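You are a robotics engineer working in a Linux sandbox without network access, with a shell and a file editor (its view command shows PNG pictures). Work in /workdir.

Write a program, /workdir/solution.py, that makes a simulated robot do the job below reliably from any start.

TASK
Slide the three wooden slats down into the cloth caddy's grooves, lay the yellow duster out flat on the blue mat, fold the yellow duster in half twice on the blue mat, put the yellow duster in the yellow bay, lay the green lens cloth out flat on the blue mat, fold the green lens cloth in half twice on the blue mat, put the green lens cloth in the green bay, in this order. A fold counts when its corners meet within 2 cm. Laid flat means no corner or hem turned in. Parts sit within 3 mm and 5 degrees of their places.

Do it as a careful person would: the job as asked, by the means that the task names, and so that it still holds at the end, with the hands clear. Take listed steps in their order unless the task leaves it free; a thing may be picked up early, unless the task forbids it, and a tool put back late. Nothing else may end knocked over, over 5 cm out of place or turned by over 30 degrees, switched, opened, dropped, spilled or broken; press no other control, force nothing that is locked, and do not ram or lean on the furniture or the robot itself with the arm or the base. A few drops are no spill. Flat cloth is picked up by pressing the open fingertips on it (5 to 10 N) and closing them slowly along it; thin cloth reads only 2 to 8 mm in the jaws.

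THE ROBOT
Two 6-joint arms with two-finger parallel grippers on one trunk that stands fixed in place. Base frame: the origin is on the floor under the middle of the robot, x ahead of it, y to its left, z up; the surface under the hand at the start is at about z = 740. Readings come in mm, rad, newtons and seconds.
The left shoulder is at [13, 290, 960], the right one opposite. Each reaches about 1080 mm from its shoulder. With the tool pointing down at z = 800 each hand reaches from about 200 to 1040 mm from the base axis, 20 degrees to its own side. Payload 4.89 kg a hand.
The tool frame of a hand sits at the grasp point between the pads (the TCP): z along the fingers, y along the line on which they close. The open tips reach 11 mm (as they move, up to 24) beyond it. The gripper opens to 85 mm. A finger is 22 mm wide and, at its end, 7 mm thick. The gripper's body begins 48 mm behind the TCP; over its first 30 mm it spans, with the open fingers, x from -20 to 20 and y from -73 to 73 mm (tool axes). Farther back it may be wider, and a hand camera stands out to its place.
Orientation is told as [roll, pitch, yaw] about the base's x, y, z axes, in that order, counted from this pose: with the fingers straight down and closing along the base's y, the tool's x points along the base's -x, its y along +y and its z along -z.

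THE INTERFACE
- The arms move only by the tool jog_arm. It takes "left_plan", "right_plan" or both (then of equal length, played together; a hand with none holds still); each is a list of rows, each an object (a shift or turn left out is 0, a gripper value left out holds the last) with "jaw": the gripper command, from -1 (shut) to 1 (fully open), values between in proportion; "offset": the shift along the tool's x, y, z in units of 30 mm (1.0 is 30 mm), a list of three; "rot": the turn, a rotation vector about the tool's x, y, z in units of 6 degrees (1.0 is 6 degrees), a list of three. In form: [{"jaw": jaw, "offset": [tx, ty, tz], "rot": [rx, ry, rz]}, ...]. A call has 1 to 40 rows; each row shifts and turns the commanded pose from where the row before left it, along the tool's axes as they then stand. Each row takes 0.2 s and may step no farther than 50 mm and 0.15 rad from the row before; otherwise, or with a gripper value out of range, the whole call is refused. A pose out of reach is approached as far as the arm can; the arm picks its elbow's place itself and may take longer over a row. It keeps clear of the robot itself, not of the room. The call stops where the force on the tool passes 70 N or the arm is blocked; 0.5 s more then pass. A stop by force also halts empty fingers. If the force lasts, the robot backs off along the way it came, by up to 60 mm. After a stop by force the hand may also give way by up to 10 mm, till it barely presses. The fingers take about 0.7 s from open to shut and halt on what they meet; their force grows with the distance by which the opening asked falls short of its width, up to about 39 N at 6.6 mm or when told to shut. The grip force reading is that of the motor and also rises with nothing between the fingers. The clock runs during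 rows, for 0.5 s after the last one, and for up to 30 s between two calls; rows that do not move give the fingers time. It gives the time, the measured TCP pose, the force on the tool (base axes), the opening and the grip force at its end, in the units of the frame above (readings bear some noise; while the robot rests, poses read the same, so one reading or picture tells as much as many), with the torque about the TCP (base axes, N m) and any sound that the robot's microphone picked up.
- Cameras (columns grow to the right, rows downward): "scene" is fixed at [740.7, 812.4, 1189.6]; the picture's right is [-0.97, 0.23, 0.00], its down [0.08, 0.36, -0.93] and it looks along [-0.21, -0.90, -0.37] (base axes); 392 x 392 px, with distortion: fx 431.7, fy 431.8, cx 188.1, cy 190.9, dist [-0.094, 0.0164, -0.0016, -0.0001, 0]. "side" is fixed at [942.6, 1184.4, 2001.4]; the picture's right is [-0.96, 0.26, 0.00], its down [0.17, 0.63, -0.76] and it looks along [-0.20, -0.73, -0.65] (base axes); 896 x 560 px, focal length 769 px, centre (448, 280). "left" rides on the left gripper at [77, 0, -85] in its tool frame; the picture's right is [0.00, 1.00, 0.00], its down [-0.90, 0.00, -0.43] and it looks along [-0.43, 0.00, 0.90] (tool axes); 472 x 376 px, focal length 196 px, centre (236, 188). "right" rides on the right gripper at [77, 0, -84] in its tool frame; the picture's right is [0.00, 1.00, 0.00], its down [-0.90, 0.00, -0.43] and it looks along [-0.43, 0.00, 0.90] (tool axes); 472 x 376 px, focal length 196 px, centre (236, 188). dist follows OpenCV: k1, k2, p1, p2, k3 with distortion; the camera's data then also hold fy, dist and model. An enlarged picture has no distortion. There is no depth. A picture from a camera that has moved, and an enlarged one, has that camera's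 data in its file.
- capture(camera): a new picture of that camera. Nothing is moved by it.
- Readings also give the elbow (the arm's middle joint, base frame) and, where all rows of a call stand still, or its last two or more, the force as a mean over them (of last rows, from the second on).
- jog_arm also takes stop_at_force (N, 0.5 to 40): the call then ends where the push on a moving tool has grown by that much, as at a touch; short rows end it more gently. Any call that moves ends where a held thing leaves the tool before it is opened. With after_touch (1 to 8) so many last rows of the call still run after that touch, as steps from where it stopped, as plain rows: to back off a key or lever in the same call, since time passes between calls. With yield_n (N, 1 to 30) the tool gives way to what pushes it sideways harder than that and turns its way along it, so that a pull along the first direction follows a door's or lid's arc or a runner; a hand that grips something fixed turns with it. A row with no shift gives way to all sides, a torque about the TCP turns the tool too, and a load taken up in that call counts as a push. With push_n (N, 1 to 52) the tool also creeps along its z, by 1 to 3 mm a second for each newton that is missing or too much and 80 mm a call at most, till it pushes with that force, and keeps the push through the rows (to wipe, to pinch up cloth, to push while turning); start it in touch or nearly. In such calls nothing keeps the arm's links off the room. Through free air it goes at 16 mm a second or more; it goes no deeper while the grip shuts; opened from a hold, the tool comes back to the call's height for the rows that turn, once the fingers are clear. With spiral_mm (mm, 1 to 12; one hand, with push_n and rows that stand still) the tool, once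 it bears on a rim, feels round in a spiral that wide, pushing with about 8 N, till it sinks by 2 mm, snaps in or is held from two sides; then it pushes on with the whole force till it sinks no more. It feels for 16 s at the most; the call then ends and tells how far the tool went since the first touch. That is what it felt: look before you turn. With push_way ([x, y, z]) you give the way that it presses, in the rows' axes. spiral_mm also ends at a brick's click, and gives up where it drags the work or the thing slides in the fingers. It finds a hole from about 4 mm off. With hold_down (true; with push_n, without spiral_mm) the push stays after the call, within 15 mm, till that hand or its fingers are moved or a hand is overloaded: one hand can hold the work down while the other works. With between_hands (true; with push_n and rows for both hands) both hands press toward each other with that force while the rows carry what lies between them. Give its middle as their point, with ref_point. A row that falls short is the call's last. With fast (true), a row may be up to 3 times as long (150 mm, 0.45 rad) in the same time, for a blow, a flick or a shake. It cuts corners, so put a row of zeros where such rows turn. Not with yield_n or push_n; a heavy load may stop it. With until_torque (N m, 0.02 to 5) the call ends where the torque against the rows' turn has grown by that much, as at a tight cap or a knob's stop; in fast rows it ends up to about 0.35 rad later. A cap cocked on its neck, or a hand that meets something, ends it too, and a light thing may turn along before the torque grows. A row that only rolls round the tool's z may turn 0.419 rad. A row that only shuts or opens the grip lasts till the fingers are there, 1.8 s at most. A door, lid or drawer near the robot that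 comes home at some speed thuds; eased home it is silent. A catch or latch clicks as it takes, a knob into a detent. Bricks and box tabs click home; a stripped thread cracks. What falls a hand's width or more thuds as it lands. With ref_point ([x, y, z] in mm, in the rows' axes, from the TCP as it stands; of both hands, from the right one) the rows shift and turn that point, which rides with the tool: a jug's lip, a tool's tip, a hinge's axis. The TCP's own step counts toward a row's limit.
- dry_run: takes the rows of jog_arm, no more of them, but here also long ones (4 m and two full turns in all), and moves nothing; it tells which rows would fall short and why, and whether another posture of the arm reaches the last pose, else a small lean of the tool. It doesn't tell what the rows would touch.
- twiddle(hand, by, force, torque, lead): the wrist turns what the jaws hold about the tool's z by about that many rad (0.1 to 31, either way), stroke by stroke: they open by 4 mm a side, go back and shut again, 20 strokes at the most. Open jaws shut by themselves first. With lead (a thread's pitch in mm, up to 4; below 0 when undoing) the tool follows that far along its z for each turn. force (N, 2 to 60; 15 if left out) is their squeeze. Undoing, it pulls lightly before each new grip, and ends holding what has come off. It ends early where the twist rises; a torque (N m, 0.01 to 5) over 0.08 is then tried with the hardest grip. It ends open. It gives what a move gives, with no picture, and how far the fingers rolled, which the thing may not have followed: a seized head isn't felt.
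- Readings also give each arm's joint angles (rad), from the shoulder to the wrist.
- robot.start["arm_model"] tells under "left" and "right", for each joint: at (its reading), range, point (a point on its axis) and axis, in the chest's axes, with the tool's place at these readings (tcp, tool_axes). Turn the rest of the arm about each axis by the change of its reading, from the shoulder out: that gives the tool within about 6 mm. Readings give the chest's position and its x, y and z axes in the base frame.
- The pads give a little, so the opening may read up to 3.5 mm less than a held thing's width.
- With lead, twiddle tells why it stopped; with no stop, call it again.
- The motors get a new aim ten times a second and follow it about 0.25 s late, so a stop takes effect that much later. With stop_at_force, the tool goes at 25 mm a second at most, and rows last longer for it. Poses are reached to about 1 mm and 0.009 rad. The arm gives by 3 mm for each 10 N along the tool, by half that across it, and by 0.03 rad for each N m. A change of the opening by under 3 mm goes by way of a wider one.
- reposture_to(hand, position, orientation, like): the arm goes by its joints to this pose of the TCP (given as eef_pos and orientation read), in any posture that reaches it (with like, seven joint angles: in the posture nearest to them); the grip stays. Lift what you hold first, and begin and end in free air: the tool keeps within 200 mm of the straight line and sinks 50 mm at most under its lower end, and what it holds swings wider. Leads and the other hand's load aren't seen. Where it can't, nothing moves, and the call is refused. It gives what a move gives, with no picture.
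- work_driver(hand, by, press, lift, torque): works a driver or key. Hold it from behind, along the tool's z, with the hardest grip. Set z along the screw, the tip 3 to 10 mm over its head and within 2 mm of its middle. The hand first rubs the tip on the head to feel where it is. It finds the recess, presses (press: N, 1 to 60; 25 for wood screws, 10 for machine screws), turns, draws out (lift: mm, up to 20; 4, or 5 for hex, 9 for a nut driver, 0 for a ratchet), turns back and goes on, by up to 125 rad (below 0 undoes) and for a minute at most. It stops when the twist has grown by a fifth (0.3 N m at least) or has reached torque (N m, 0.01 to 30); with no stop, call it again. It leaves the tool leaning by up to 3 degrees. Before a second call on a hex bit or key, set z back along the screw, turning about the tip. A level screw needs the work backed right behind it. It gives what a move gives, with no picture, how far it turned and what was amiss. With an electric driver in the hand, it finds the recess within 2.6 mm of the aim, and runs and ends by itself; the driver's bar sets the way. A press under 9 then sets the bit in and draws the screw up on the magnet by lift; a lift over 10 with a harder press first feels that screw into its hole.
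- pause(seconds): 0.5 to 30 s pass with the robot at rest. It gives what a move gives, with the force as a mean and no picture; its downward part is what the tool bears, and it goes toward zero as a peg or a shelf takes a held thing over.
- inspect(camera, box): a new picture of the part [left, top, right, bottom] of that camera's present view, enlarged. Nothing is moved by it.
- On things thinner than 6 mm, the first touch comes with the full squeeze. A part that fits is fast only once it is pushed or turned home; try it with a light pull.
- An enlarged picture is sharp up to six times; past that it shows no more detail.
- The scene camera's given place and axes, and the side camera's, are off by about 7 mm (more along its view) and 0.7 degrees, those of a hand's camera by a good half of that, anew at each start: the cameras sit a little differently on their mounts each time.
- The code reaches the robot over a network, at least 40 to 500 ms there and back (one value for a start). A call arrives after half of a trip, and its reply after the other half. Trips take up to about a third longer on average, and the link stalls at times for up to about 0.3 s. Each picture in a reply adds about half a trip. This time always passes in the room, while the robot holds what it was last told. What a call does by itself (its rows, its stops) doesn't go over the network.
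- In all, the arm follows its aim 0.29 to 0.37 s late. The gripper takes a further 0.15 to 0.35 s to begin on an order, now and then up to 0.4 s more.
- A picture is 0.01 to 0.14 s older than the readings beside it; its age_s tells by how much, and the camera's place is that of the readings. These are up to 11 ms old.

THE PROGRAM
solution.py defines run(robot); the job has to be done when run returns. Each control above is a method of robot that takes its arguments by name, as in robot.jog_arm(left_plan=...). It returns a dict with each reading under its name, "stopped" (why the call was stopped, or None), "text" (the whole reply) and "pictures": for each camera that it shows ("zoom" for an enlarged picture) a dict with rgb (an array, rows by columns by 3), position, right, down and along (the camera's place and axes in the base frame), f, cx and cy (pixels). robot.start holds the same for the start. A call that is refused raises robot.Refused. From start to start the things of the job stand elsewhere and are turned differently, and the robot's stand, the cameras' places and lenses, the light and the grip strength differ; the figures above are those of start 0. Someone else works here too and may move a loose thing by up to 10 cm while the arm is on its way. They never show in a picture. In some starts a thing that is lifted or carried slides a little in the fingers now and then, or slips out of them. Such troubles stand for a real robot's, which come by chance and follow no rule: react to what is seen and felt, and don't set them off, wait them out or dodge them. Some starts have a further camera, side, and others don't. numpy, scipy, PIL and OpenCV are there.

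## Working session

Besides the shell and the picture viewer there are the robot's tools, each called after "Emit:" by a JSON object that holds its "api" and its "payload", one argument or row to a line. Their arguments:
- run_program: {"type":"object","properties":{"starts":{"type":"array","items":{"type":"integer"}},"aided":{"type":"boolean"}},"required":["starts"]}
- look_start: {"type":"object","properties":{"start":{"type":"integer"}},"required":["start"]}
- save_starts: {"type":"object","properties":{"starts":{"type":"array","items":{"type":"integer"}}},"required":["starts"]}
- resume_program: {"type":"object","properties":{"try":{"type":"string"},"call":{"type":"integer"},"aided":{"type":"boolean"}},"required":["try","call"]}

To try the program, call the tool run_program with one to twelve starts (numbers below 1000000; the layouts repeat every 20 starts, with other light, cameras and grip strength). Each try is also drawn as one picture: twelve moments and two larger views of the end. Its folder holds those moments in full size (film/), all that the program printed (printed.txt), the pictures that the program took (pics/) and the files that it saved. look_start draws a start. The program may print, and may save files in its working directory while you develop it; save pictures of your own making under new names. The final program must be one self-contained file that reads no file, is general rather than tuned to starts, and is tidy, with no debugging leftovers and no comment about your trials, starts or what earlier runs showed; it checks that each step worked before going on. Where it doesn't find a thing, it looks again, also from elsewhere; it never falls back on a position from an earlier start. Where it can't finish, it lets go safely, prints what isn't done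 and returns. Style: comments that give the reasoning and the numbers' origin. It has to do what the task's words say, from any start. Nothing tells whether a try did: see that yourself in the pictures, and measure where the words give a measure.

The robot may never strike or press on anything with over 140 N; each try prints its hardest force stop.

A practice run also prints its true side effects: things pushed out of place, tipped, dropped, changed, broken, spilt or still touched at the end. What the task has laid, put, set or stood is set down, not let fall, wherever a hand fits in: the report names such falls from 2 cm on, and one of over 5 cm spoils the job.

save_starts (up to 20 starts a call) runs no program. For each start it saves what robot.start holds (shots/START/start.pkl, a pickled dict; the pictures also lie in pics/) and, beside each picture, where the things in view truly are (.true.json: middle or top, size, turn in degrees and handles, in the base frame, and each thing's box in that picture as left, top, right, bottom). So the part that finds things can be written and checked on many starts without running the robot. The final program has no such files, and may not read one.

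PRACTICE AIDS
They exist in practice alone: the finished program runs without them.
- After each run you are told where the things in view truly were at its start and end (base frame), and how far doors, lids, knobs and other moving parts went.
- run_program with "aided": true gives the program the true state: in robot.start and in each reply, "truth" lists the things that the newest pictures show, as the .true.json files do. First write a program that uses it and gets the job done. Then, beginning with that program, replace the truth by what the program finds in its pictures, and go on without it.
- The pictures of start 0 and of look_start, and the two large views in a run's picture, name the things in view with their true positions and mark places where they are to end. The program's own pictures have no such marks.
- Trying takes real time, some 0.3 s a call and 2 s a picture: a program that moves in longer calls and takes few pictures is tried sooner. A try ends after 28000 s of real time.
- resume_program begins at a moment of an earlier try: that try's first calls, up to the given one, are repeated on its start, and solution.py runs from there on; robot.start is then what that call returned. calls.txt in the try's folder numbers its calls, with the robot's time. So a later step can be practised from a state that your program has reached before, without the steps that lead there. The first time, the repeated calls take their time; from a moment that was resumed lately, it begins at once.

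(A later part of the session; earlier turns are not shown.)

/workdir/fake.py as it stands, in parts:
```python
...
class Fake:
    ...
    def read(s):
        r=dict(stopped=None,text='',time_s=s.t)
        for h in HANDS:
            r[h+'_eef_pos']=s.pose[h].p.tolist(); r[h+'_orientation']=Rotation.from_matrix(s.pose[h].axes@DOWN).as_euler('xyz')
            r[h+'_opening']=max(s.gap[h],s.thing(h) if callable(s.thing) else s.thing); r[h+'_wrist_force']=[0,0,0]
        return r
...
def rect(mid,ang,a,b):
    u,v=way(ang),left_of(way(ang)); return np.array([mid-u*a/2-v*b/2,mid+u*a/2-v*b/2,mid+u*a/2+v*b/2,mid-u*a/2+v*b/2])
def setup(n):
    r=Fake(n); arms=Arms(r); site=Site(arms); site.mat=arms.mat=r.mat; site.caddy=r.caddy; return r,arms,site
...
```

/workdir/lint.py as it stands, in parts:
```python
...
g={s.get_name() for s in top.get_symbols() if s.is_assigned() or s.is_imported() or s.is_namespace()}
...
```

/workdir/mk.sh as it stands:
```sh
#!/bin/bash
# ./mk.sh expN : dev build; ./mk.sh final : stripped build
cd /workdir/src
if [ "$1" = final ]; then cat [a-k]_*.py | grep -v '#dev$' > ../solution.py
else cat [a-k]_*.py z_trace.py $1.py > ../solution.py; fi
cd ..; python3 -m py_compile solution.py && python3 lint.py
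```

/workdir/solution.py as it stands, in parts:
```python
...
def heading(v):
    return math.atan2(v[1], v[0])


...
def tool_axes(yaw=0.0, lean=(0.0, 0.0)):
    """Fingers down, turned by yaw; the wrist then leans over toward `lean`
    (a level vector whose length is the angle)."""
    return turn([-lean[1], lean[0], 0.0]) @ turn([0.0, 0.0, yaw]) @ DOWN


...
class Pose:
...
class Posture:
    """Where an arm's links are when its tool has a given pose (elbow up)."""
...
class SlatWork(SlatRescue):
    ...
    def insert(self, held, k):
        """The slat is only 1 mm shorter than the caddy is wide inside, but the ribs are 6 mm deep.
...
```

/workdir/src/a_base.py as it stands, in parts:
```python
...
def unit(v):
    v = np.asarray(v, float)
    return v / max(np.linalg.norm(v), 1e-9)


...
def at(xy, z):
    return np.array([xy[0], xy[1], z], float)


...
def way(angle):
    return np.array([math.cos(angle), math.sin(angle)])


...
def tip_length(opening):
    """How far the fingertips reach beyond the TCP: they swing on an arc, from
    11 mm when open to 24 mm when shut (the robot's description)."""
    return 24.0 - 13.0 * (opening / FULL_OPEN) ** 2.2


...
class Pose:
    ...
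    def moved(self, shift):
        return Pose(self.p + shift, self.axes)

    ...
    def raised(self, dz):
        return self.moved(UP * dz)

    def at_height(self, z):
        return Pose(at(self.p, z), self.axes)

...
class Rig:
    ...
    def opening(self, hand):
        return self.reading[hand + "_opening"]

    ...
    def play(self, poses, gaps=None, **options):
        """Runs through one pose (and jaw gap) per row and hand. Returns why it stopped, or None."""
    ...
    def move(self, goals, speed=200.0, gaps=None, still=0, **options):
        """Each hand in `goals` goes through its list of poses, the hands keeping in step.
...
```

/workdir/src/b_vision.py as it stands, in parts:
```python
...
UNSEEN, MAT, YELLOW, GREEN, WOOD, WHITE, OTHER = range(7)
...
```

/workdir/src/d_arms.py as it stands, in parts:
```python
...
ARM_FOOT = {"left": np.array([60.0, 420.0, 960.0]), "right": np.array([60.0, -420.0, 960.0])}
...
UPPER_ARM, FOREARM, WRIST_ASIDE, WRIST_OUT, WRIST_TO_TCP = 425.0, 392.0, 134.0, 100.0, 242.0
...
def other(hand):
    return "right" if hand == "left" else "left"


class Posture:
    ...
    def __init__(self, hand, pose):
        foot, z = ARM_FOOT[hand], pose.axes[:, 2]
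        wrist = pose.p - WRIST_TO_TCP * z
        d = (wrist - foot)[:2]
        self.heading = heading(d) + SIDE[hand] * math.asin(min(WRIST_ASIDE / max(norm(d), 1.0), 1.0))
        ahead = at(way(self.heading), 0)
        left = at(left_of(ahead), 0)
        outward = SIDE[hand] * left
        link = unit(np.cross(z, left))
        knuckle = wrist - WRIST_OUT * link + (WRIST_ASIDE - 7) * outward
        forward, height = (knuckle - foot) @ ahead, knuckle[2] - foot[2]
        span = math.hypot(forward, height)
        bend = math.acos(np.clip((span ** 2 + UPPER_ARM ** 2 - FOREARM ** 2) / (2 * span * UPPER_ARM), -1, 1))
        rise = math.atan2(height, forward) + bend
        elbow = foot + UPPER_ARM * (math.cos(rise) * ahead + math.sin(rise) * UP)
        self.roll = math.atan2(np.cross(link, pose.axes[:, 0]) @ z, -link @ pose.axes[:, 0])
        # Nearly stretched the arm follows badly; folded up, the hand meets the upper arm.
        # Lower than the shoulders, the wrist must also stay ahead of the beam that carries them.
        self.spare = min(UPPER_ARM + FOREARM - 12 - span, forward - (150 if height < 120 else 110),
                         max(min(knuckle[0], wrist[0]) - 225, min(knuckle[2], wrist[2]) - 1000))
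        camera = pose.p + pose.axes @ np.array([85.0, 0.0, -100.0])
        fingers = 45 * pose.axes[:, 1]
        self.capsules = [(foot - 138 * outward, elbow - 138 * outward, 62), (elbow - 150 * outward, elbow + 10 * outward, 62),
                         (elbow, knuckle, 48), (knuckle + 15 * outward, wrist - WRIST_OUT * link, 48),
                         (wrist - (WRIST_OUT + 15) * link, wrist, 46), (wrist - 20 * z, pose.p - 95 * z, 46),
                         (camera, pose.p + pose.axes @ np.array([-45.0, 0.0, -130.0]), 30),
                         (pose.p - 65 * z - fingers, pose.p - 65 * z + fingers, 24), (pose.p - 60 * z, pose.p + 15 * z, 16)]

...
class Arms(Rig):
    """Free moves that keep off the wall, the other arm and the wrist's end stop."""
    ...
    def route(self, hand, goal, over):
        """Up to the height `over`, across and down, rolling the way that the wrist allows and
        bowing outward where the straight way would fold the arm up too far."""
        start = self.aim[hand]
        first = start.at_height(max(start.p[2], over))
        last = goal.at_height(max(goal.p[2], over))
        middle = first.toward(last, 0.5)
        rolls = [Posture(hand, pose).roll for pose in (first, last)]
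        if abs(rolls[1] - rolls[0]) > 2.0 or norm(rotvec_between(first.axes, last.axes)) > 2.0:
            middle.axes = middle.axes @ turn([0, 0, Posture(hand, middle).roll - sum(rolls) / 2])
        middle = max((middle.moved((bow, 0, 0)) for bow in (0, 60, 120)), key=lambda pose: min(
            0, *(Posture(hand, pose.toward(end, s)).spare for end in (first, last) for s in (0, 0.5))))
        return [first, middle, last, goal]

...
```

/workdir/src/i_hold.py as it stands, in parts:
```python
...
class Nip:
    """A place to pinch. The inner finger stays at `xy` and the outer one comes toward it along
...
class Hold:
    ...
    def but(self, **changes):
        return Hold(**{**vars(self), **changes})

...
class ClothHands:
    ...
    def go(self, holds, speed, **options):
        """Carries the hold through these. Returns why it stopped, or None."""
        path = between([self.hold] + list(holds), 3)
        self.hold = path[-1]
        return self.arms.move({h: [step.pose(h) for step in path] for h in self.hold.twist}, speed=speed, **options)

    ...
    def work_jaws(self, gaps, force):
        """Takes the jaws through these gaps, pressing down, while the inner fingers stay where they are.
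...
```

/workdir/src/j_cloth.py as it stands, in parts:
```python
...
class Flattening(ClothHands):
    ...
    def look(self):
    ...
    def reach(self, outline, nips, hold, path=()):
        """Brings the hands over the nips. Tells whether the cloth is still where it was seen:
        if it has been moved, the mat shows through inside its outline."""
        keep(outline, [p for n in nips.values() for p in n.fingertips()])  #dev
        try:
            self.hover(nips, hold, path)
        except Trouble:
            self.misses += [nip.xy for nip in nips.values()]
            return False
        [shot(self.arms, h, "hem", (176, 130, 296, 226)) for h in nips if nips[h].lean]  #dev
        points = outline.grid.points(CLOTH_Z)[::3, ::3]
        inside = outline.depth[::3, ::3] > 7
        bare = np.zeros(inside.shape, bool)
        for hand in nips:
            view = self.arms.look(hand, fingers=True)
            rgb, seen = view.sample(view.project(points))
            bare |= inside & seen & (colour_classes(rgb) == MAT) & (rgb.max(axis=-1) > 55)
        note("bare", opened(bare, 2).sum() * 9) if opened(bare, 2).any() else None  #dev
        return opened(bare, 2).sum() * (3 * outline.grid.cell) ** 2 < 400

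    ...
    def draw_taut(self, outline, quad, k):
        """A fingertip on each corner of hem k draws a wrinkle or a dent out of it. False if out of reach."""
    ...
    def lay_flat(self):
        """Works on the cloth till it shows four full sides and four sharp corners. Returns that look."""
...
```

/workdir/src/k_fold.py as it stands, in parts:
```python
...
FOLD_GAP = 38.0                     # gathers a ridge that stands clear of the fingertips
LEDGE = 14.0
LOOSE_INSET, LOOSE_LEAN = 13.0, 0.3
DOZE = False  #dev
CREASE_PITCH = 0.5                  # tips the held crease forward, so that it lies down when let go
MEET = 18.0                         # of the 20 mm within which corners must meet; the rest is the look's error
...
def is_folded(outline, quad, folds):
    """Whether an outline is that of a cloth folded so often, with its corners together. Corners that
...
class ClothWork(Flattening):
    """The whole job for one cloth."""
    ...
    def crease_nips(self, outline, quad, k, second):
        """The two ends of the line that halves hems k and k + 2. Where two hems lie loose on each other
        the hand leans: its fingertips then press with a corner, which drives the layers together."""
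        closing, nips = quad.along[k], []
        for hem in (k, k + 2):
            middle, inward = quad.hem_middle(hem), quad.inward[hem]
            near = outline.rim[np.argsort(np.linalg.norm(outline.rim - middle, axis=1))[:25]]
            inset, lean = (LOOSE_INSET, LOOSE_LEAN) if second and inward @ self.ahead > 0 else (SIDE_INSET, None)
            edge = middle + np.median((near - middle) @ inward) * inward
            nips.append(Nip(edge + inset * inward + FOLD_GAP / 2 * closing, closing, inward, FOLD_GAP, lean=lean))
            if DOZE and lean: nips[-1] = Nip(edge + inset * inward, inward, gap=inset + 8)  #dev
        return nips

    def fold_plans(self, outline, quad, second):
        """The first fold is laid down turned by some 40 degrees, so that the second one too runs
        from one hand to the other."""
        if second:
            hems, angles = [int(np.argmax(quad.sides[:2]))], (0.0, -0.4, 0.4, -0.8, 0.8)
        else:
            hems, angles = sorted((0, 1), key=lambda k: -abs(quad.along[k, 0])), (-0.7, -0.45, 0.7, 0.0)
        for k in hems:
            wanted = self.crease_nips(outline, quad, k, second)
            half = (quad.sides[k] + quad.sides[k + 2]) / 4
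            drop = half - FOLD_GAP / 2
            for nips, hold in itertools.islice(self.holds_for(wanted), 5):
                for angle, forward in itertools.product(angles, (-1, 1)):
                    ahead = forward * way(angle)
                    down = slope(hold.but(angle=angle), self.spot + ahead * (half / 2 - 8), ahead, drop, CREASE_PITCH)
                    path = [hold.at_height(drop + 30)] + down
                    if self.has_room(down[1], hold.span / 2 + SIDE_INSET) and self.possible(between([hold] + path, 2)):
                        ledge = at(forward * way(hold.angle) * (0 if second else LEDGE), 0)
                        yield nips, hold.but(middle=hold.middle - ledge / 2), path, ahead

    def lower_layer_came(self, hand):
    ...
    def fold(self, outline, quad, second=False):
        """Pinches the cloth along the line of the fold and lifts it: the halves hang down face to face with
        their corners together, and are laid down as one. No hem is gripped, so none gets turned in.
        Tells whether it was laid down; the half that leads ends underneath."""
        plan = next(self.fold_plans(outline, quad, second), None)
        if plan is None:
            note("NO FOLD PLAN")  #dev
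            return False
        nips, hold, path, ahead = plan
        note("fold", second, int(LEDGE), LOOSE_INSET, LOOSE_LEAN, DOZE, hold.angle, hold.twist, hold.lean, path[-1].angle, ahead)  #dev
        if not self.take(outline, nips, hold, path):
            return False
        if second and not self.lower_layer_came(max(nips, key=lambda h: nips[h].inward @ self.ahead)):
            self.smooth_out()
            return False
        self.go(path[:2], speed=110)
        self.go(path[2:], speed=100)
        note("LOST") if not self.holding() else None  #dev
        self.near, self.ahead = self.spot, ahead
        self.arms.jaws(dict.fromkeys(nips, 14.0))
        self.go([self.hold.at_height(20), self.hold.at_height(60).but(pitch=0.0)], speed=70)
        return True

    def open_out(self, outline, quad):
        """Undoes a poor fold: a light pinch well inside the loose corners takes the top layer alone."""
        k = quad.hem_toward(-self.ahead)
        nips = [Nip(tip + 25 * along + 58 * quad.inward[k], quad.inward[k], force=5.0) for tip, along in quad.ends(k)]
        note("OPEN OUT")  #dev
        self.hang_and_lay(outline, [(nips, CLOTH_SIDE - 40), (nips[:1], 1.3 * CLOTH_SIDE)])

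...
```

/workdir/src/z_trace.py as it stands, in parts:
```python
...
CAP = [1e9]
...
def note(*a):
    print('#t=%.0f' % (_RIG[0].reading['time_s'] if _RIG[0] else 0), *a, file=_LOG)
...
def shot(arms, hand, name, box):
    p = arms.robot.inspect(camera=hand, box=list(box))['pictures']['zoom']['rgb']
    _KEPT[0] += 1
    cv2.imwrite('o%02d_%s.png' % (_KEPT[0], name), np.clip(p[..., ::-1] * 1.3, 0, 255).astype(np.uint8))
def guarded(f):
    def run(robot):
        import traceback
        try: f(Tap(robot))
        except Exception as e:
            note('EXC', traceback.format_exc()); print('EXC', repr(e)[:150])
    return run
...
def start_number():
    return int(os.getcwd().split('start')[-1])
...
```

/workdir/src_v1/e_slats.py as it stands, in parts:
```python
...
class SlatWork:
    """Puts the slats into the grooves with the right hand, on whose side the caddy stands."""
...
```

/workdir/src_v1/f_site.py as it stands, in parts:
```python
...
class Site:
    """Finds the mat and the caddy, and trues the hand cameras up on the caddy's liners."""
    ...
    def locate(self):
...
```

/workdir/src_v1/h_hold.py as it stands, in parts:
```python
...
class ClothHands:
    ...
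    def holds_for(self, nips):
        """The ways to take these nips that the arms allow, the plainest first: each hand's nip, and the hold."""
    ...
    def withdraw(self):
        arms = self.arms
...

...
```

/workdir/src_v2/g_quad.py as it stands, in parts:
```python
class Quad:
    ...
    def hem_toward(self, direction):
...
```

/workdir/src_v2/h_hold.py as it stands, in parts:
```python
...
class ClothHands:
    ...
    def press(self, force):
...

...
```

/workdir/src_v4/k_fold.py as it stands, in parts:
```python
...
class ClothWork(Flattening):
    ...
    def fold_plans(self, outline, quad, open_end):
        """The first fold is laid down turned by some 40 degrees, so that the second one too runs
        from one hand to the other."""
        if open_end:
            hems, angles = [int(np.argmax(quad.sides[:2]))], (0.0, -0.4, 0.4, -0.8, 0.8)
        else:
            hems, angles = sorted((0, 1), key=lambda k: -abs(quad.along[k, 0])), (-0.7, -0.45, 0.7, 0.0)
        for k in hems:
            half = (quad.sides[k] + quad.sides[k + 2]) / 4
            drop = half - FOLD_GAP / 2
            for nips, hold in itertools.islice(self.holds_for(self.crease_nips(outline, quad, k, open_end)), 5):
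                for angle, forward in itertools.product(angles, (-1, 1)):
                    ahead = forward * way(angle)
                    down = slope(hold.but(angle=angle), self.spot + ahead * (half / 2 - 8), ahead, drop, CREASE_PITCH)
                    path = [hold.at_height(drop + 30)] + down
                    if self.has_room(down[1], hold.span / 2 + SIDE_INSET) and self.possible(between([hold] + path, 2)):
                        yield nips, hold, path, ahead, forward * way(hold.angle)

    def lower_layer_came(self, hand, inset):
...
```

View /workdir/v/m.png

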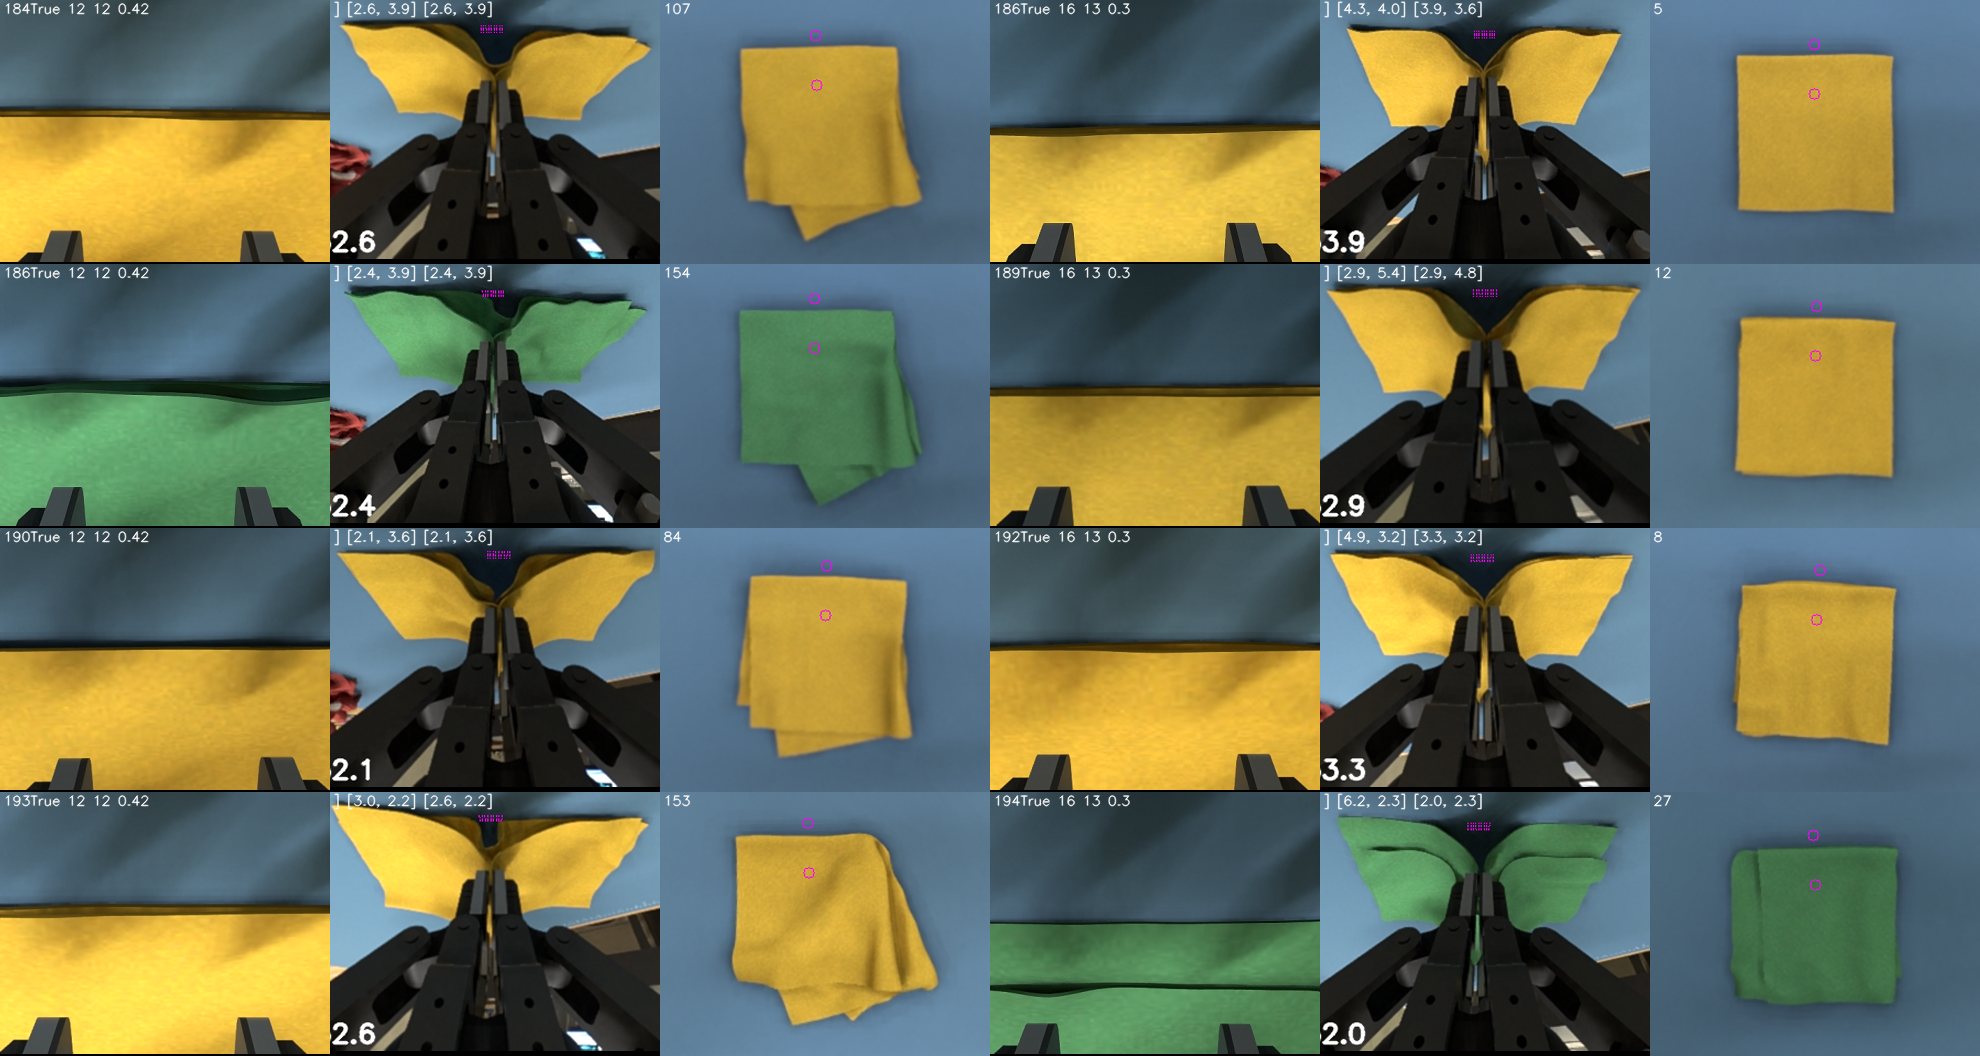

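```bash
cd /workdir; python3 - <<'E'
p='src/k_fold.py'; s=open(p).read()
s=s.replace('''LEDGE = 14.0
LOOSE_INSET, LOOSE_LEAN = 13.0, 0.3
DOZE = False  #dev
''','''LOOSE_INSET, LOOSE_LEAN = 14.0, 0.3
''')
s=s.replace('''            if DOZE and lean: nips[-1] = Nip(edge + inset * inward, inward, gap=inset + 8)  #dev
''','')
s=s.replace('''                        ledge = at(forward * way(hold.angle) * (0 if second else LEDGE), 0)
                        yield nips, hold.but(middle=hold.middle - ledge / 2), path, ahead
''','''                        yield nips, hold, path, ahead
''')
s=s.replace('int(LEDGE), LOOSE_INSET, LOOSE_LEAN, DOZE,','int(FOLD_GAP), LOOSE_INSET, LOOSE_LEAN,')
open(p,'w').write(s)
p='src/j_cloth.py'; s=open(p).read()
s=s.replace('''        [shot(self.arms, h, "hem", (176, 130, 296, 226)) for h in nips if nips[h].lean]  #dev
''','')
open(p,'w').write(s)
E
cat > src/exp23.py <<'E'
# gap, force, inset, lean, mode
VARIANTS = [(38, 4, 14, .3, ''), (43, 8, 14, .3, ''), (43, 4, 12, 1e-3, ''), (43, 5, 14, .3, 'lead'), (43, 4, 14, .3, ''),
            (38, 8, 14, .3, ''), (43, 5, 14, .3, 'sym'), (43, 2.5, 14, .15, ''), (43, 7, 13, 1e-3, 'skim')]
def closeup(arms, hand, name):
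    shot(arms, hand, name, (96, 140, 376, 260))
def trial(w, o, q, v, off, tag):
    global FOLD_GAP, LOOSE_INSET, LOOSE_LEAN
    arms = w.arms
    FOLD_GAP, force, LOOSE_INSET, LOOSE_LEAN, mode = v
    k = int(np.argmax(q.sides[:2]))
    wanted = w.crease_nips(o, q, k, True)
    gap, FOLD_GAP = FOLD_GAP, 38.0
    for nip in wanted: nip.xy = nip.xy + off * nip.closing
    nips, hold = next(w.holds_for(wanted), (None, None))
    if hold is None or not w.reach(o, nips, hold): return note('NOHOLD')
    loose = max(nips, key=lambda h: nips[h].inward @ w.ahead); tied = other(loose)
    w.press(force); arms.play({h: [arms.aim[h]] * 2 for h in nips}, push_n=force)
    G = list(np.linspace(gap, 0, int(gap / 3.2) + 1)[1:]) + [0.0] * 3
    gaps = {tied: G + [0.0] * 2, loose: [gap] * 2 + G} if mode == 'lead' else dict.fromkeys(nips, G)
    if mode == 'sym': w.outer = dict.fromkeys(nips, 0.0); w.hold = hold.but(middle=hold.middle - at(wanted[0].closing * gap / 2, 0))
    if mode == 'skim':
        base = {tied: arms.aim[tied].raised(-2), loose: arms.aim[loose].raised(4)}
        arms.move(base, speed=20, still=1)
    for part, name in ((slice(0, 6), 'half'), (slice(6, None), None)):
        if mode == 'skim':
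            arms.play({h: [base[h].moved(at(nips[h].closing * (gap - g) / 2, tip_length(g) - tip_length(gap))) for g in G[part]] for h in nips}, dict.fromkeys(nips, G[part]))
        else:
            w.work_jaws({h: g[part] for h, g in gaps.items()}, force)
        if name: closeup(arms, loose, tag + name); F = (arms.force(loose)[2], arms.force(tied)[2])
    before = arms.opening(loose), arms.opening(tied)
    w.go([w.hold.at_height(20)], speed=50)
    closeup(arms, loose, tag + 'up')
    note('RESULT', tag, v, off, np.array(F), before, (arms.opening(loose), arms.opening(tied)))
    w.go([w.hold.at_height(5)], speed=50)
    arms.play({h: [arms.aim[h]] * 3 for h in nips}, push_n=4)
    w.work_jaws({h: list(np.linspace(0, gap + 12, 11)[1:]) + [gap + 12] * 2 for h in nips}, 4)
    w.withdraw()
def run(robot):
    n = start_number()
    CAP[0] = 720
    arms = Arms(robot); site = Site(arms); site.locate()
    SlatWork(site).run()
    w = ClothWork(site, YELLOW); t = 0
    while True:
        o, q = w.lay_flat()
        if not w.fold(o, q): continue
        o, q = w.look()
        first = True
        while True:
            good = is_folded(o, q, 1) and np.sort(q.sides)[2] > 266
            for sense in (-1, 1):
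                if not good and not first and o.area > 0.4 * 273 ** 2 and q.sides[q.hem_toward(sense * w.ahead)] > 200:
                    w.draw_taut(o, q, q.hem_toward(sense * w.ahead))
                    o, q = w.look(); good = is_folded(o, q, 1) and np.sort(q.sides)[2] > 264
            if not good and not (abs(q.sides.min() - 136) < 14 and np.sort(q.sides)[2] > 255 and q.skew < 7 and o.area > 0.46 * 273 ** 2):
                w.open_out(o, q); break
            i = (n + t) % 9
            trial(w, o, q, VARIANTS[i], (0, 39, -39, 19.5, -19.5)[t % 5], 'T%02dV%d' % (t, i)); t += 1; first = False
            o, q = w.look()
run = guarded(run)
E
./mk.sh exp23; sed -n 60,200p fake.py; grep -h -B6 -A6 "TRAVEL STOPPED" runs/035_start189/log.txt runs/035_start194/log.txt | cut -c1-420
```

```text
unused globals []
unknown attrs ['hand']
unused attrs ['above', 'apply', 'loss', 'misfit', 'mix', 'nips_at', 'offer', 'outlines', 'placed', 'wood_within']
2423 lines; longest 192
    def inspect(s,camera,box): return dict(s.read(),pictures={'zoom':s.pic(camera if camera in HANDS else 'left',box if camera in HANDS else (0,0,20,20))})
def rect(mid,ang,a,b):
    u,v=way(ang),left_of(way(ang)); return np.array([mid-u*a/2-v*b/2,mid+u*a/2-v*b/2,mid+u*a/2+v*b/2,mid-u*a/2+v*b/2])
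def setup(n):
    r=Fake(n); arms=Arms(r); site=Site(arms); site.mat=arms.mat=r.mat; site.caddy=r.caddy; return r,arms,site
def cloth_test(n,colour,extra=False):
    r,arms,site=setup(n); r.slats=[seated_slat(r.caddy,k) for k in(1,0,-1)]
    rgb=(200,155,45) if colour==YELLOW else (60,115,65)
    w=ClothWork(site,colour); m=r.mat.middle
    r.polys=[(rect(m+(-110,160),.5,150,170),rgb)] if colour==YELLOW else [(rect(m+(-80,-530),.2,230,110),rgb)]
    state=[0]
    def after(name,f):
        g=getattr(w,name)
        def h(*a,**k):
            out=g(*a,**k); f(*a,**k); return out
        setattr(w,name,h)
    def laid(*a,**k):
        state[0]+=1; p=rect(w.spot,heading(w.ahead),*{1:(235,273),2:(240,273)}.get(state[0],(273,273)))
        if state[0]==3:
            p=rect(w.spot,heading(w.ahead),273,259)
        r.polys=[(p,rgb)]
    after('hang_and_lay',laid); after('pinch',lambda: r.polys.__setitem__(slice(None),[(rect(m,0,1,1),rgb)]))
    after('draw_taut',lambda *a:r.polys.__setitem__(0,(rect(w.spot,heading(w.ahead),273,273),rgb)))
    after('fold',lambda o,q,second=None:r.polys.__setitem__(0,(rect(w.spot,heading(w.ahead),*((137,141) if second else (141,273))),rgb)))
    after('carry_to_bay',lambda *a:(r.polys.clear(),setattr(r,'inbay',(colour,rgb))))
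    w.run()
    if extra: w.fetch_from_bay(); r.polys=[(rect(w.spot,heading(w.ahead),137,141),rgb)]; w.open_out(*w.look())
    arms.clear_hands()
    print(n,colour,'ok t=%.0f looks %d'%(r.t,w.looks),round(r.worst),round(r.spare))
if __name__=='__main__':
    for n in map(int,sys.argv[1:]):
        for c in(YELLOW,GREEN):
            t=time.time(); note('=====',n,c); cloth_test(n,c,c==YELLOW)
   t=419.5 w=1412 r n23 p[718.7 201.9 768. ] e[-2.  -0.5 -2. ] F[-2.  -0.9  6.7] o2.6 |   
   t=421.2 w=1421 r n3 p[718.9 201.6 768.2] e[-1.8 -0.8 -1.8] F[-1.2  0.1  4.6] o2.6 |  {'push_n': 4.0} 
   t=424.3 w=1435 r n10 p[733.8 207.8 765.4] e[-0.5 -1.  -2.8] F[-0.1  0.2  3.9] o34.7 |  {'push_n': 4.0} 
   t=426.6 w=1441 r n5 p[731.  207.5 832.7] e[-2.8 -0.3 -2.7] F[ 1.6 -0.2  0.3] o34.1 |   
   t=428.0 w=1443 l n17 p[ 431.3  481.6 1078.1] e[-172.6  348.6    3.1] F[-0.4 -0.3  0. ] o84.5 | r n17 p[731.1 207.5 832.7] e[ 301.1  517.5 -247.3] F[ 0.6 -0.6  0.1] o34.1 |   right hand out of reach, approached as far as the arm can: row 1 (row 1: joint 3 at its end (1 is at the shoulder); short by 47.0 mm and 0.0 rad)
#t=428 STOP right hand out of reach, approached as far as the arm can: row 1 (row 1: joint 3 at its end (1 is at the shoulder); short by 47.0 mm and 0.0 rad)
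#t=428 TRAVEL STOPPED a pose was out of reach
   t=429.8 w=1445 l n3 p[ 429.8  479.6 1080.2] e[-0.2 -0.4  0.2] F[ 0.9  0.3 -0.8] o84.5 |   
   t=431.1 w=1446 r n19 p[730.1 206.8 853. ] e[ 300.1  516.8 -227. ] F[ 0.8 -0.4  0.5] o34.1 |   right hand out of reach, approached as far as the arm can: row 1 (row 1: joint 3 at its end (1 is at the shoulder); short by 21.0 mm and 0.0 rad)
#t=431 STOP right hand out of reach, approached as far as the arm can: row 1 (row 1: joint 3 at its end (1 is at the shoulder); short by 21.0 mm and 0.0 rad)
   t=432.7 w=1448 l n17 p[ 429.8  479.6 1080.2] e[-174.1  346.6    5.2] F[-0.7  0.2  0.3] o84.5 | r n17 p[728.2 205.5 876.3] e[ 298.2  515.5 -203.7] F[0.2 0.6 0.2] o34.1 |   right hand out of reach, approached as far as the arm can: row 1 (row 1: joint 3 at its end (1 is at the shoulder); short by 24.0 mm and 0.0 rad)
#t=433 STOP right hand out of reach, approached as far as the arm can: row 1 (row 1: joint 3 at its end (1 is at the shoulder); short by 24.0 mm and 0.0 rad)
#t=433 TRAVEL STOPPED a pose was out of reach
   t=434.4 w=1450 l n3 p[ 429.9  479.6 1080.2] e[-0.1 -0.4  0.2] F[ 0.2 -0.5 -0.6] o84.5 |   
   t=439.1 w=1455 r n18 p[ 431.1 -311.3 1078.5] e[ 1.1 -1.3 -1.5] F[ 0.1 -0.2 -0.4] o34.1 |   
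   t=442.5 w=1459 l n11 p[ 605.3  133.8 1073.5] e[ 1.4  0.8 -1.5] F[ 0.1 -0.7 -0.6] o84.5 | r n11 p[ 431.2 -311.3 1078.5] e[ 1.2 -1.3 -1.5] F[-0.4 -0.6  1.1] o34.1 |   
#t=442 pic 13 TRUE d[ 48  79 283 304 326 338] z[2 4 8 9] top 31.0
#t=442 outline up 0.361 [156.5 372.   58.5 305.2] [54.  22.6 16.8  3.1] [46.8 19.5 13.3 46.4] 6 37
#t=442 lay False 1.8651881497820089 {'left': 0.0} {'left': 0.0} 1.8651881497820089 0.0
--
   t=490.4 w=1555 r n23 p[725.5 191.  767.9] e[ 1.5 -1.6 -2.1] F[-1.5 -1.   8.2] o2.4 |   
   t=491.8 w=1559 r n3 p[725.6 191.  768.3] e[ 1.6 -1.6 -1.7] F[-1.  -0.1  5.7] o2.4 |  {'push_n': 4.0} 
   t=494.7 w=1568 r n10 p[739.8 197.  765.6] e[-1.3 -1.1 -2.7] F[-0.3 -0.2  3.6] o34.2 |  {'push_n': 4.0} 
   t=496.6 w=1571 r n5 p[738.9 196.9 833.8] e[-0.9 -0.1 -1.8] F[ 0.4  0.  -0.1] o34.2 |   
   t=497.8 w=1573 l n17 p[ 429.2  479.4 1077.8] e[-177.7  355.4    2.8] F[-0.1 -0.4  0.7] o85.1 | r n17 p[738.3 196.4 845.1] e[ 308.3  506.4 -234.9] F[-0.4 -0.3  0.7] o34.2 |   right hand out of reach, approached as far as the arm can: row 1 (row 1: joint 3 at its end (1 is at the shoulder); short by 36.0 mm and 0.0 rad)
#t=498 STOP right hand out of reach, approached as far as the arm can: row 1 (row 1: joint 3 at its end (1 is at the shoulder); short by 36.0 mm and 0.0 rad)
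#t=498 TRAVEL STOPPED a pose was out of reach
   t=498.9 w=1574 r n19 p[736.8 194.3 864.4] e[ 306.8  504.3 -215.6] F[ 0.1 -0.9  0.1] o34.2 |   right hand out of reach, approached as far as the arm can: row 1 (row 1: joint 3 at its end (1 is at the shoulder); short by 20.0 mm and 0.0 rad)
#t=499 STOP right hand out of reach, approached as far as the arm can: row 1 (row 1: joint 3 at its end (1 is at the shoulder); short by 20.0 mm and 0.0 rad)
   t=503.6 w=1578 l n3 p[ 430.8  480.5 1079.5] e[ 0.8  0.5 -0.5] F[-0.5  0.2  0. ] o85.1 |   
   t=506.8 w=1580 l n11 p[ 606.9  124.2 1075.3] e[0.  0.2 0.3] F[ 0.6  0.2 -0.7] o85.1 | r n11 p[ 430.  -309.3 1078.7] e[ 0.   0.7 -1.3] F[ 0.  -0.4 -0.5] o34.2 |   
#t=507 pic 18 TRUE d[ 40  77 302 314 321 341] z[ 3  4 14  3] top 26.0
#t=507 outline up 0.425 [ 86.7 327.3 177.  379.4] [ 47.4   4.    0.9 109.5] [ 42.3  15.6 100.5  92.3] 4 22
```

```bash
cd /workdir; grep -h -B12 -m1 "TRAVEL STOPPED" runs/035_start189/log.txt | grep " lay "; grep -h -B14 -m1 "TRAVEL STOPPED" runs/035_start189/log.txt | grep " lay "; cd /tmp; python3 - <<'E'
import sys; sys.path.insert(0,'/workdir')
from solution import *
for p in ((718.9,201.6,768.2),(733.8,207.8,765.4),(731,207.5,832.7),(730.1,206.8,853),(728.2,205.5,876.3),(738.3,196.4,845.1),(733,208,900)):
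    print(p,Posture('right',Pose(p,tool_axes())).spare)
E
cd /workdir; cat > /tmp/ft.py <<'E'
import sys; sys.path.insert(0,'/workdir'); sys.argv=['x']
from fake import *
r,arms,site=setup(0); r.slats=[]
w=ClothWork(site,YELLOW); w.ahead=-way(-.7)
r.polys=[(rect(np.array([570,120]),heading(w.ahead),137,273),(200,155,45))]
for i,v in enumerate(VARIANTS):
    o,q=w.look(); trial(w,o,q,v,19.5,'T%d'%i)
w.draw_taut(o,q,q.hem_toward(w.ahead))
print(r.t,r.worst)
E
python3 /tmp/ft.py; grep "^#" /tmp/fk/log.txt | tail -22
```

```text
#t=392 lay False -0.3514724660365376 {'right': 0.0} {'right': -0.17} -2.7076669562288824 0.0
(718.9, 201.6, 768.2) 7.550204153812615
(733.8, 207.8, 765.4) -7.5276930259107075
(731, 207.5, 832.7) -11.960046177911067
(730.1, 206.8, 853) -13.924403236198259
(728.2, 205.5, 876.3) -15.829073226172454
(738.3, 196.4, 845.1) -11.639810759780403
(733, 208, 900) -25.868774543151858
218.39999999999995 30.34649376367244
#t=4 spot [592. 124.] 215.0
#t=6 pic 1 
#t=20 RESULT T0 (38, 4, 14, 0.3, '') 19.5 [0. 0.] (3.4, 3.4) (3.4, 3.4)
#t=35 pic 4 
#t=49 RESULT T1 (43, 8, 14, 0.3, '') 19.5 [0. 0.] (3.4, 3.4) (3.4, 3.4)
#t=64 pic 7 
#t=64 NOHOLD
#t=65 pic 8 
#t=80 RESULT T3 (43, 5, 14, 0.3, 'lead') 19.5 [0. 0.] (3.4, 3.4) (3.4, 3.4)
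#t=94 pic 11 
#t=108 RESULT T4 (43, 4, 14, 0.3, '') 19.5 [0. 0.] (3.4, 3.4) (3.4, 3.4)
#t=123 pic 14 
#t=137 RESULT T5 (38, 8, 14, 0.3, '') 19.5 [0. 0.] (3.4, 3.4) (3.4, 3.4)
#t=151 pic 17 
#t=165 RESULT T6 (43, 5, 14, 0.3, 'sym') 19.5 [0. 0.] (3.4, 3.4) (3.4, 3.4)
#t=180 pic 20 
#t=194 RESULT T7 (43, 2.5, 14, 0.15, '') 19.5 [0. 0.] (3.4, 3.4) (3.4, 3.4)
#t=208 pic 23 
#t=208 NOHOLD
#t=208 draw taut 3
```

```bash
cd /workdir; python3 - <<'E'
p='src/d_arms.py'; s=open(p).read()
s=s.replace('''        self.spare = min(UPPER_ARM + FOREARM - 12 - span, forward''','''        self.slack = UPPER_ARM + FOREARM - 12 - span
        self.spare = min(self.slack, forward''')
s=s.replace('''        """Up to the height `over`, across and down, rolling the way that the wrist allows and
        bowing outward where the straight way would fold the arm up too far."""''','''        """Up to the height `over`, across and down, rolling the way that the wrist allows. A stretched arm
        draws back as it rises, and the way bows outward where it would fold the arm up too far."""''')
s=s.replace('''        first = start.at_height(max(start.p[2], over))
''','''        first = start.at_height(max(start.p[2], over))
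        first = first.moved(min(Posture(hand, first).slack, 0) * unit(at(first.p - ARM_FOOT[hand], 0)))
''')
open(p,'w').write(s)
p='src/exp23.py'; s=open(p).read()
s=s.replace('''    for nip in wanted: nip.xy = nip.xy + off * nip.closing
''','''    for nip in wanted:
        nip.xy = nip.xy + off * nip.closing
        if nip.lean is None and LOOSE_LEAN < .1: nip.lean = .42
''')
open(p,'w').write(s)
E
./mk.sh exp23; python3 /tmp/ft.py; grep "^#" /tmp/fk/log.txt | grep -c NOHOLD
```

```text
unused globals []
unknown attrs ['hand']
unused attrs ['above', 'apply', 'loss', 'misfit', 'mix', 'nips_at', 'offer', 'outlines', 'placed', 'wood_within']
2427 lines; longest 192
275.99999999999994 27.205153904159673
0
```

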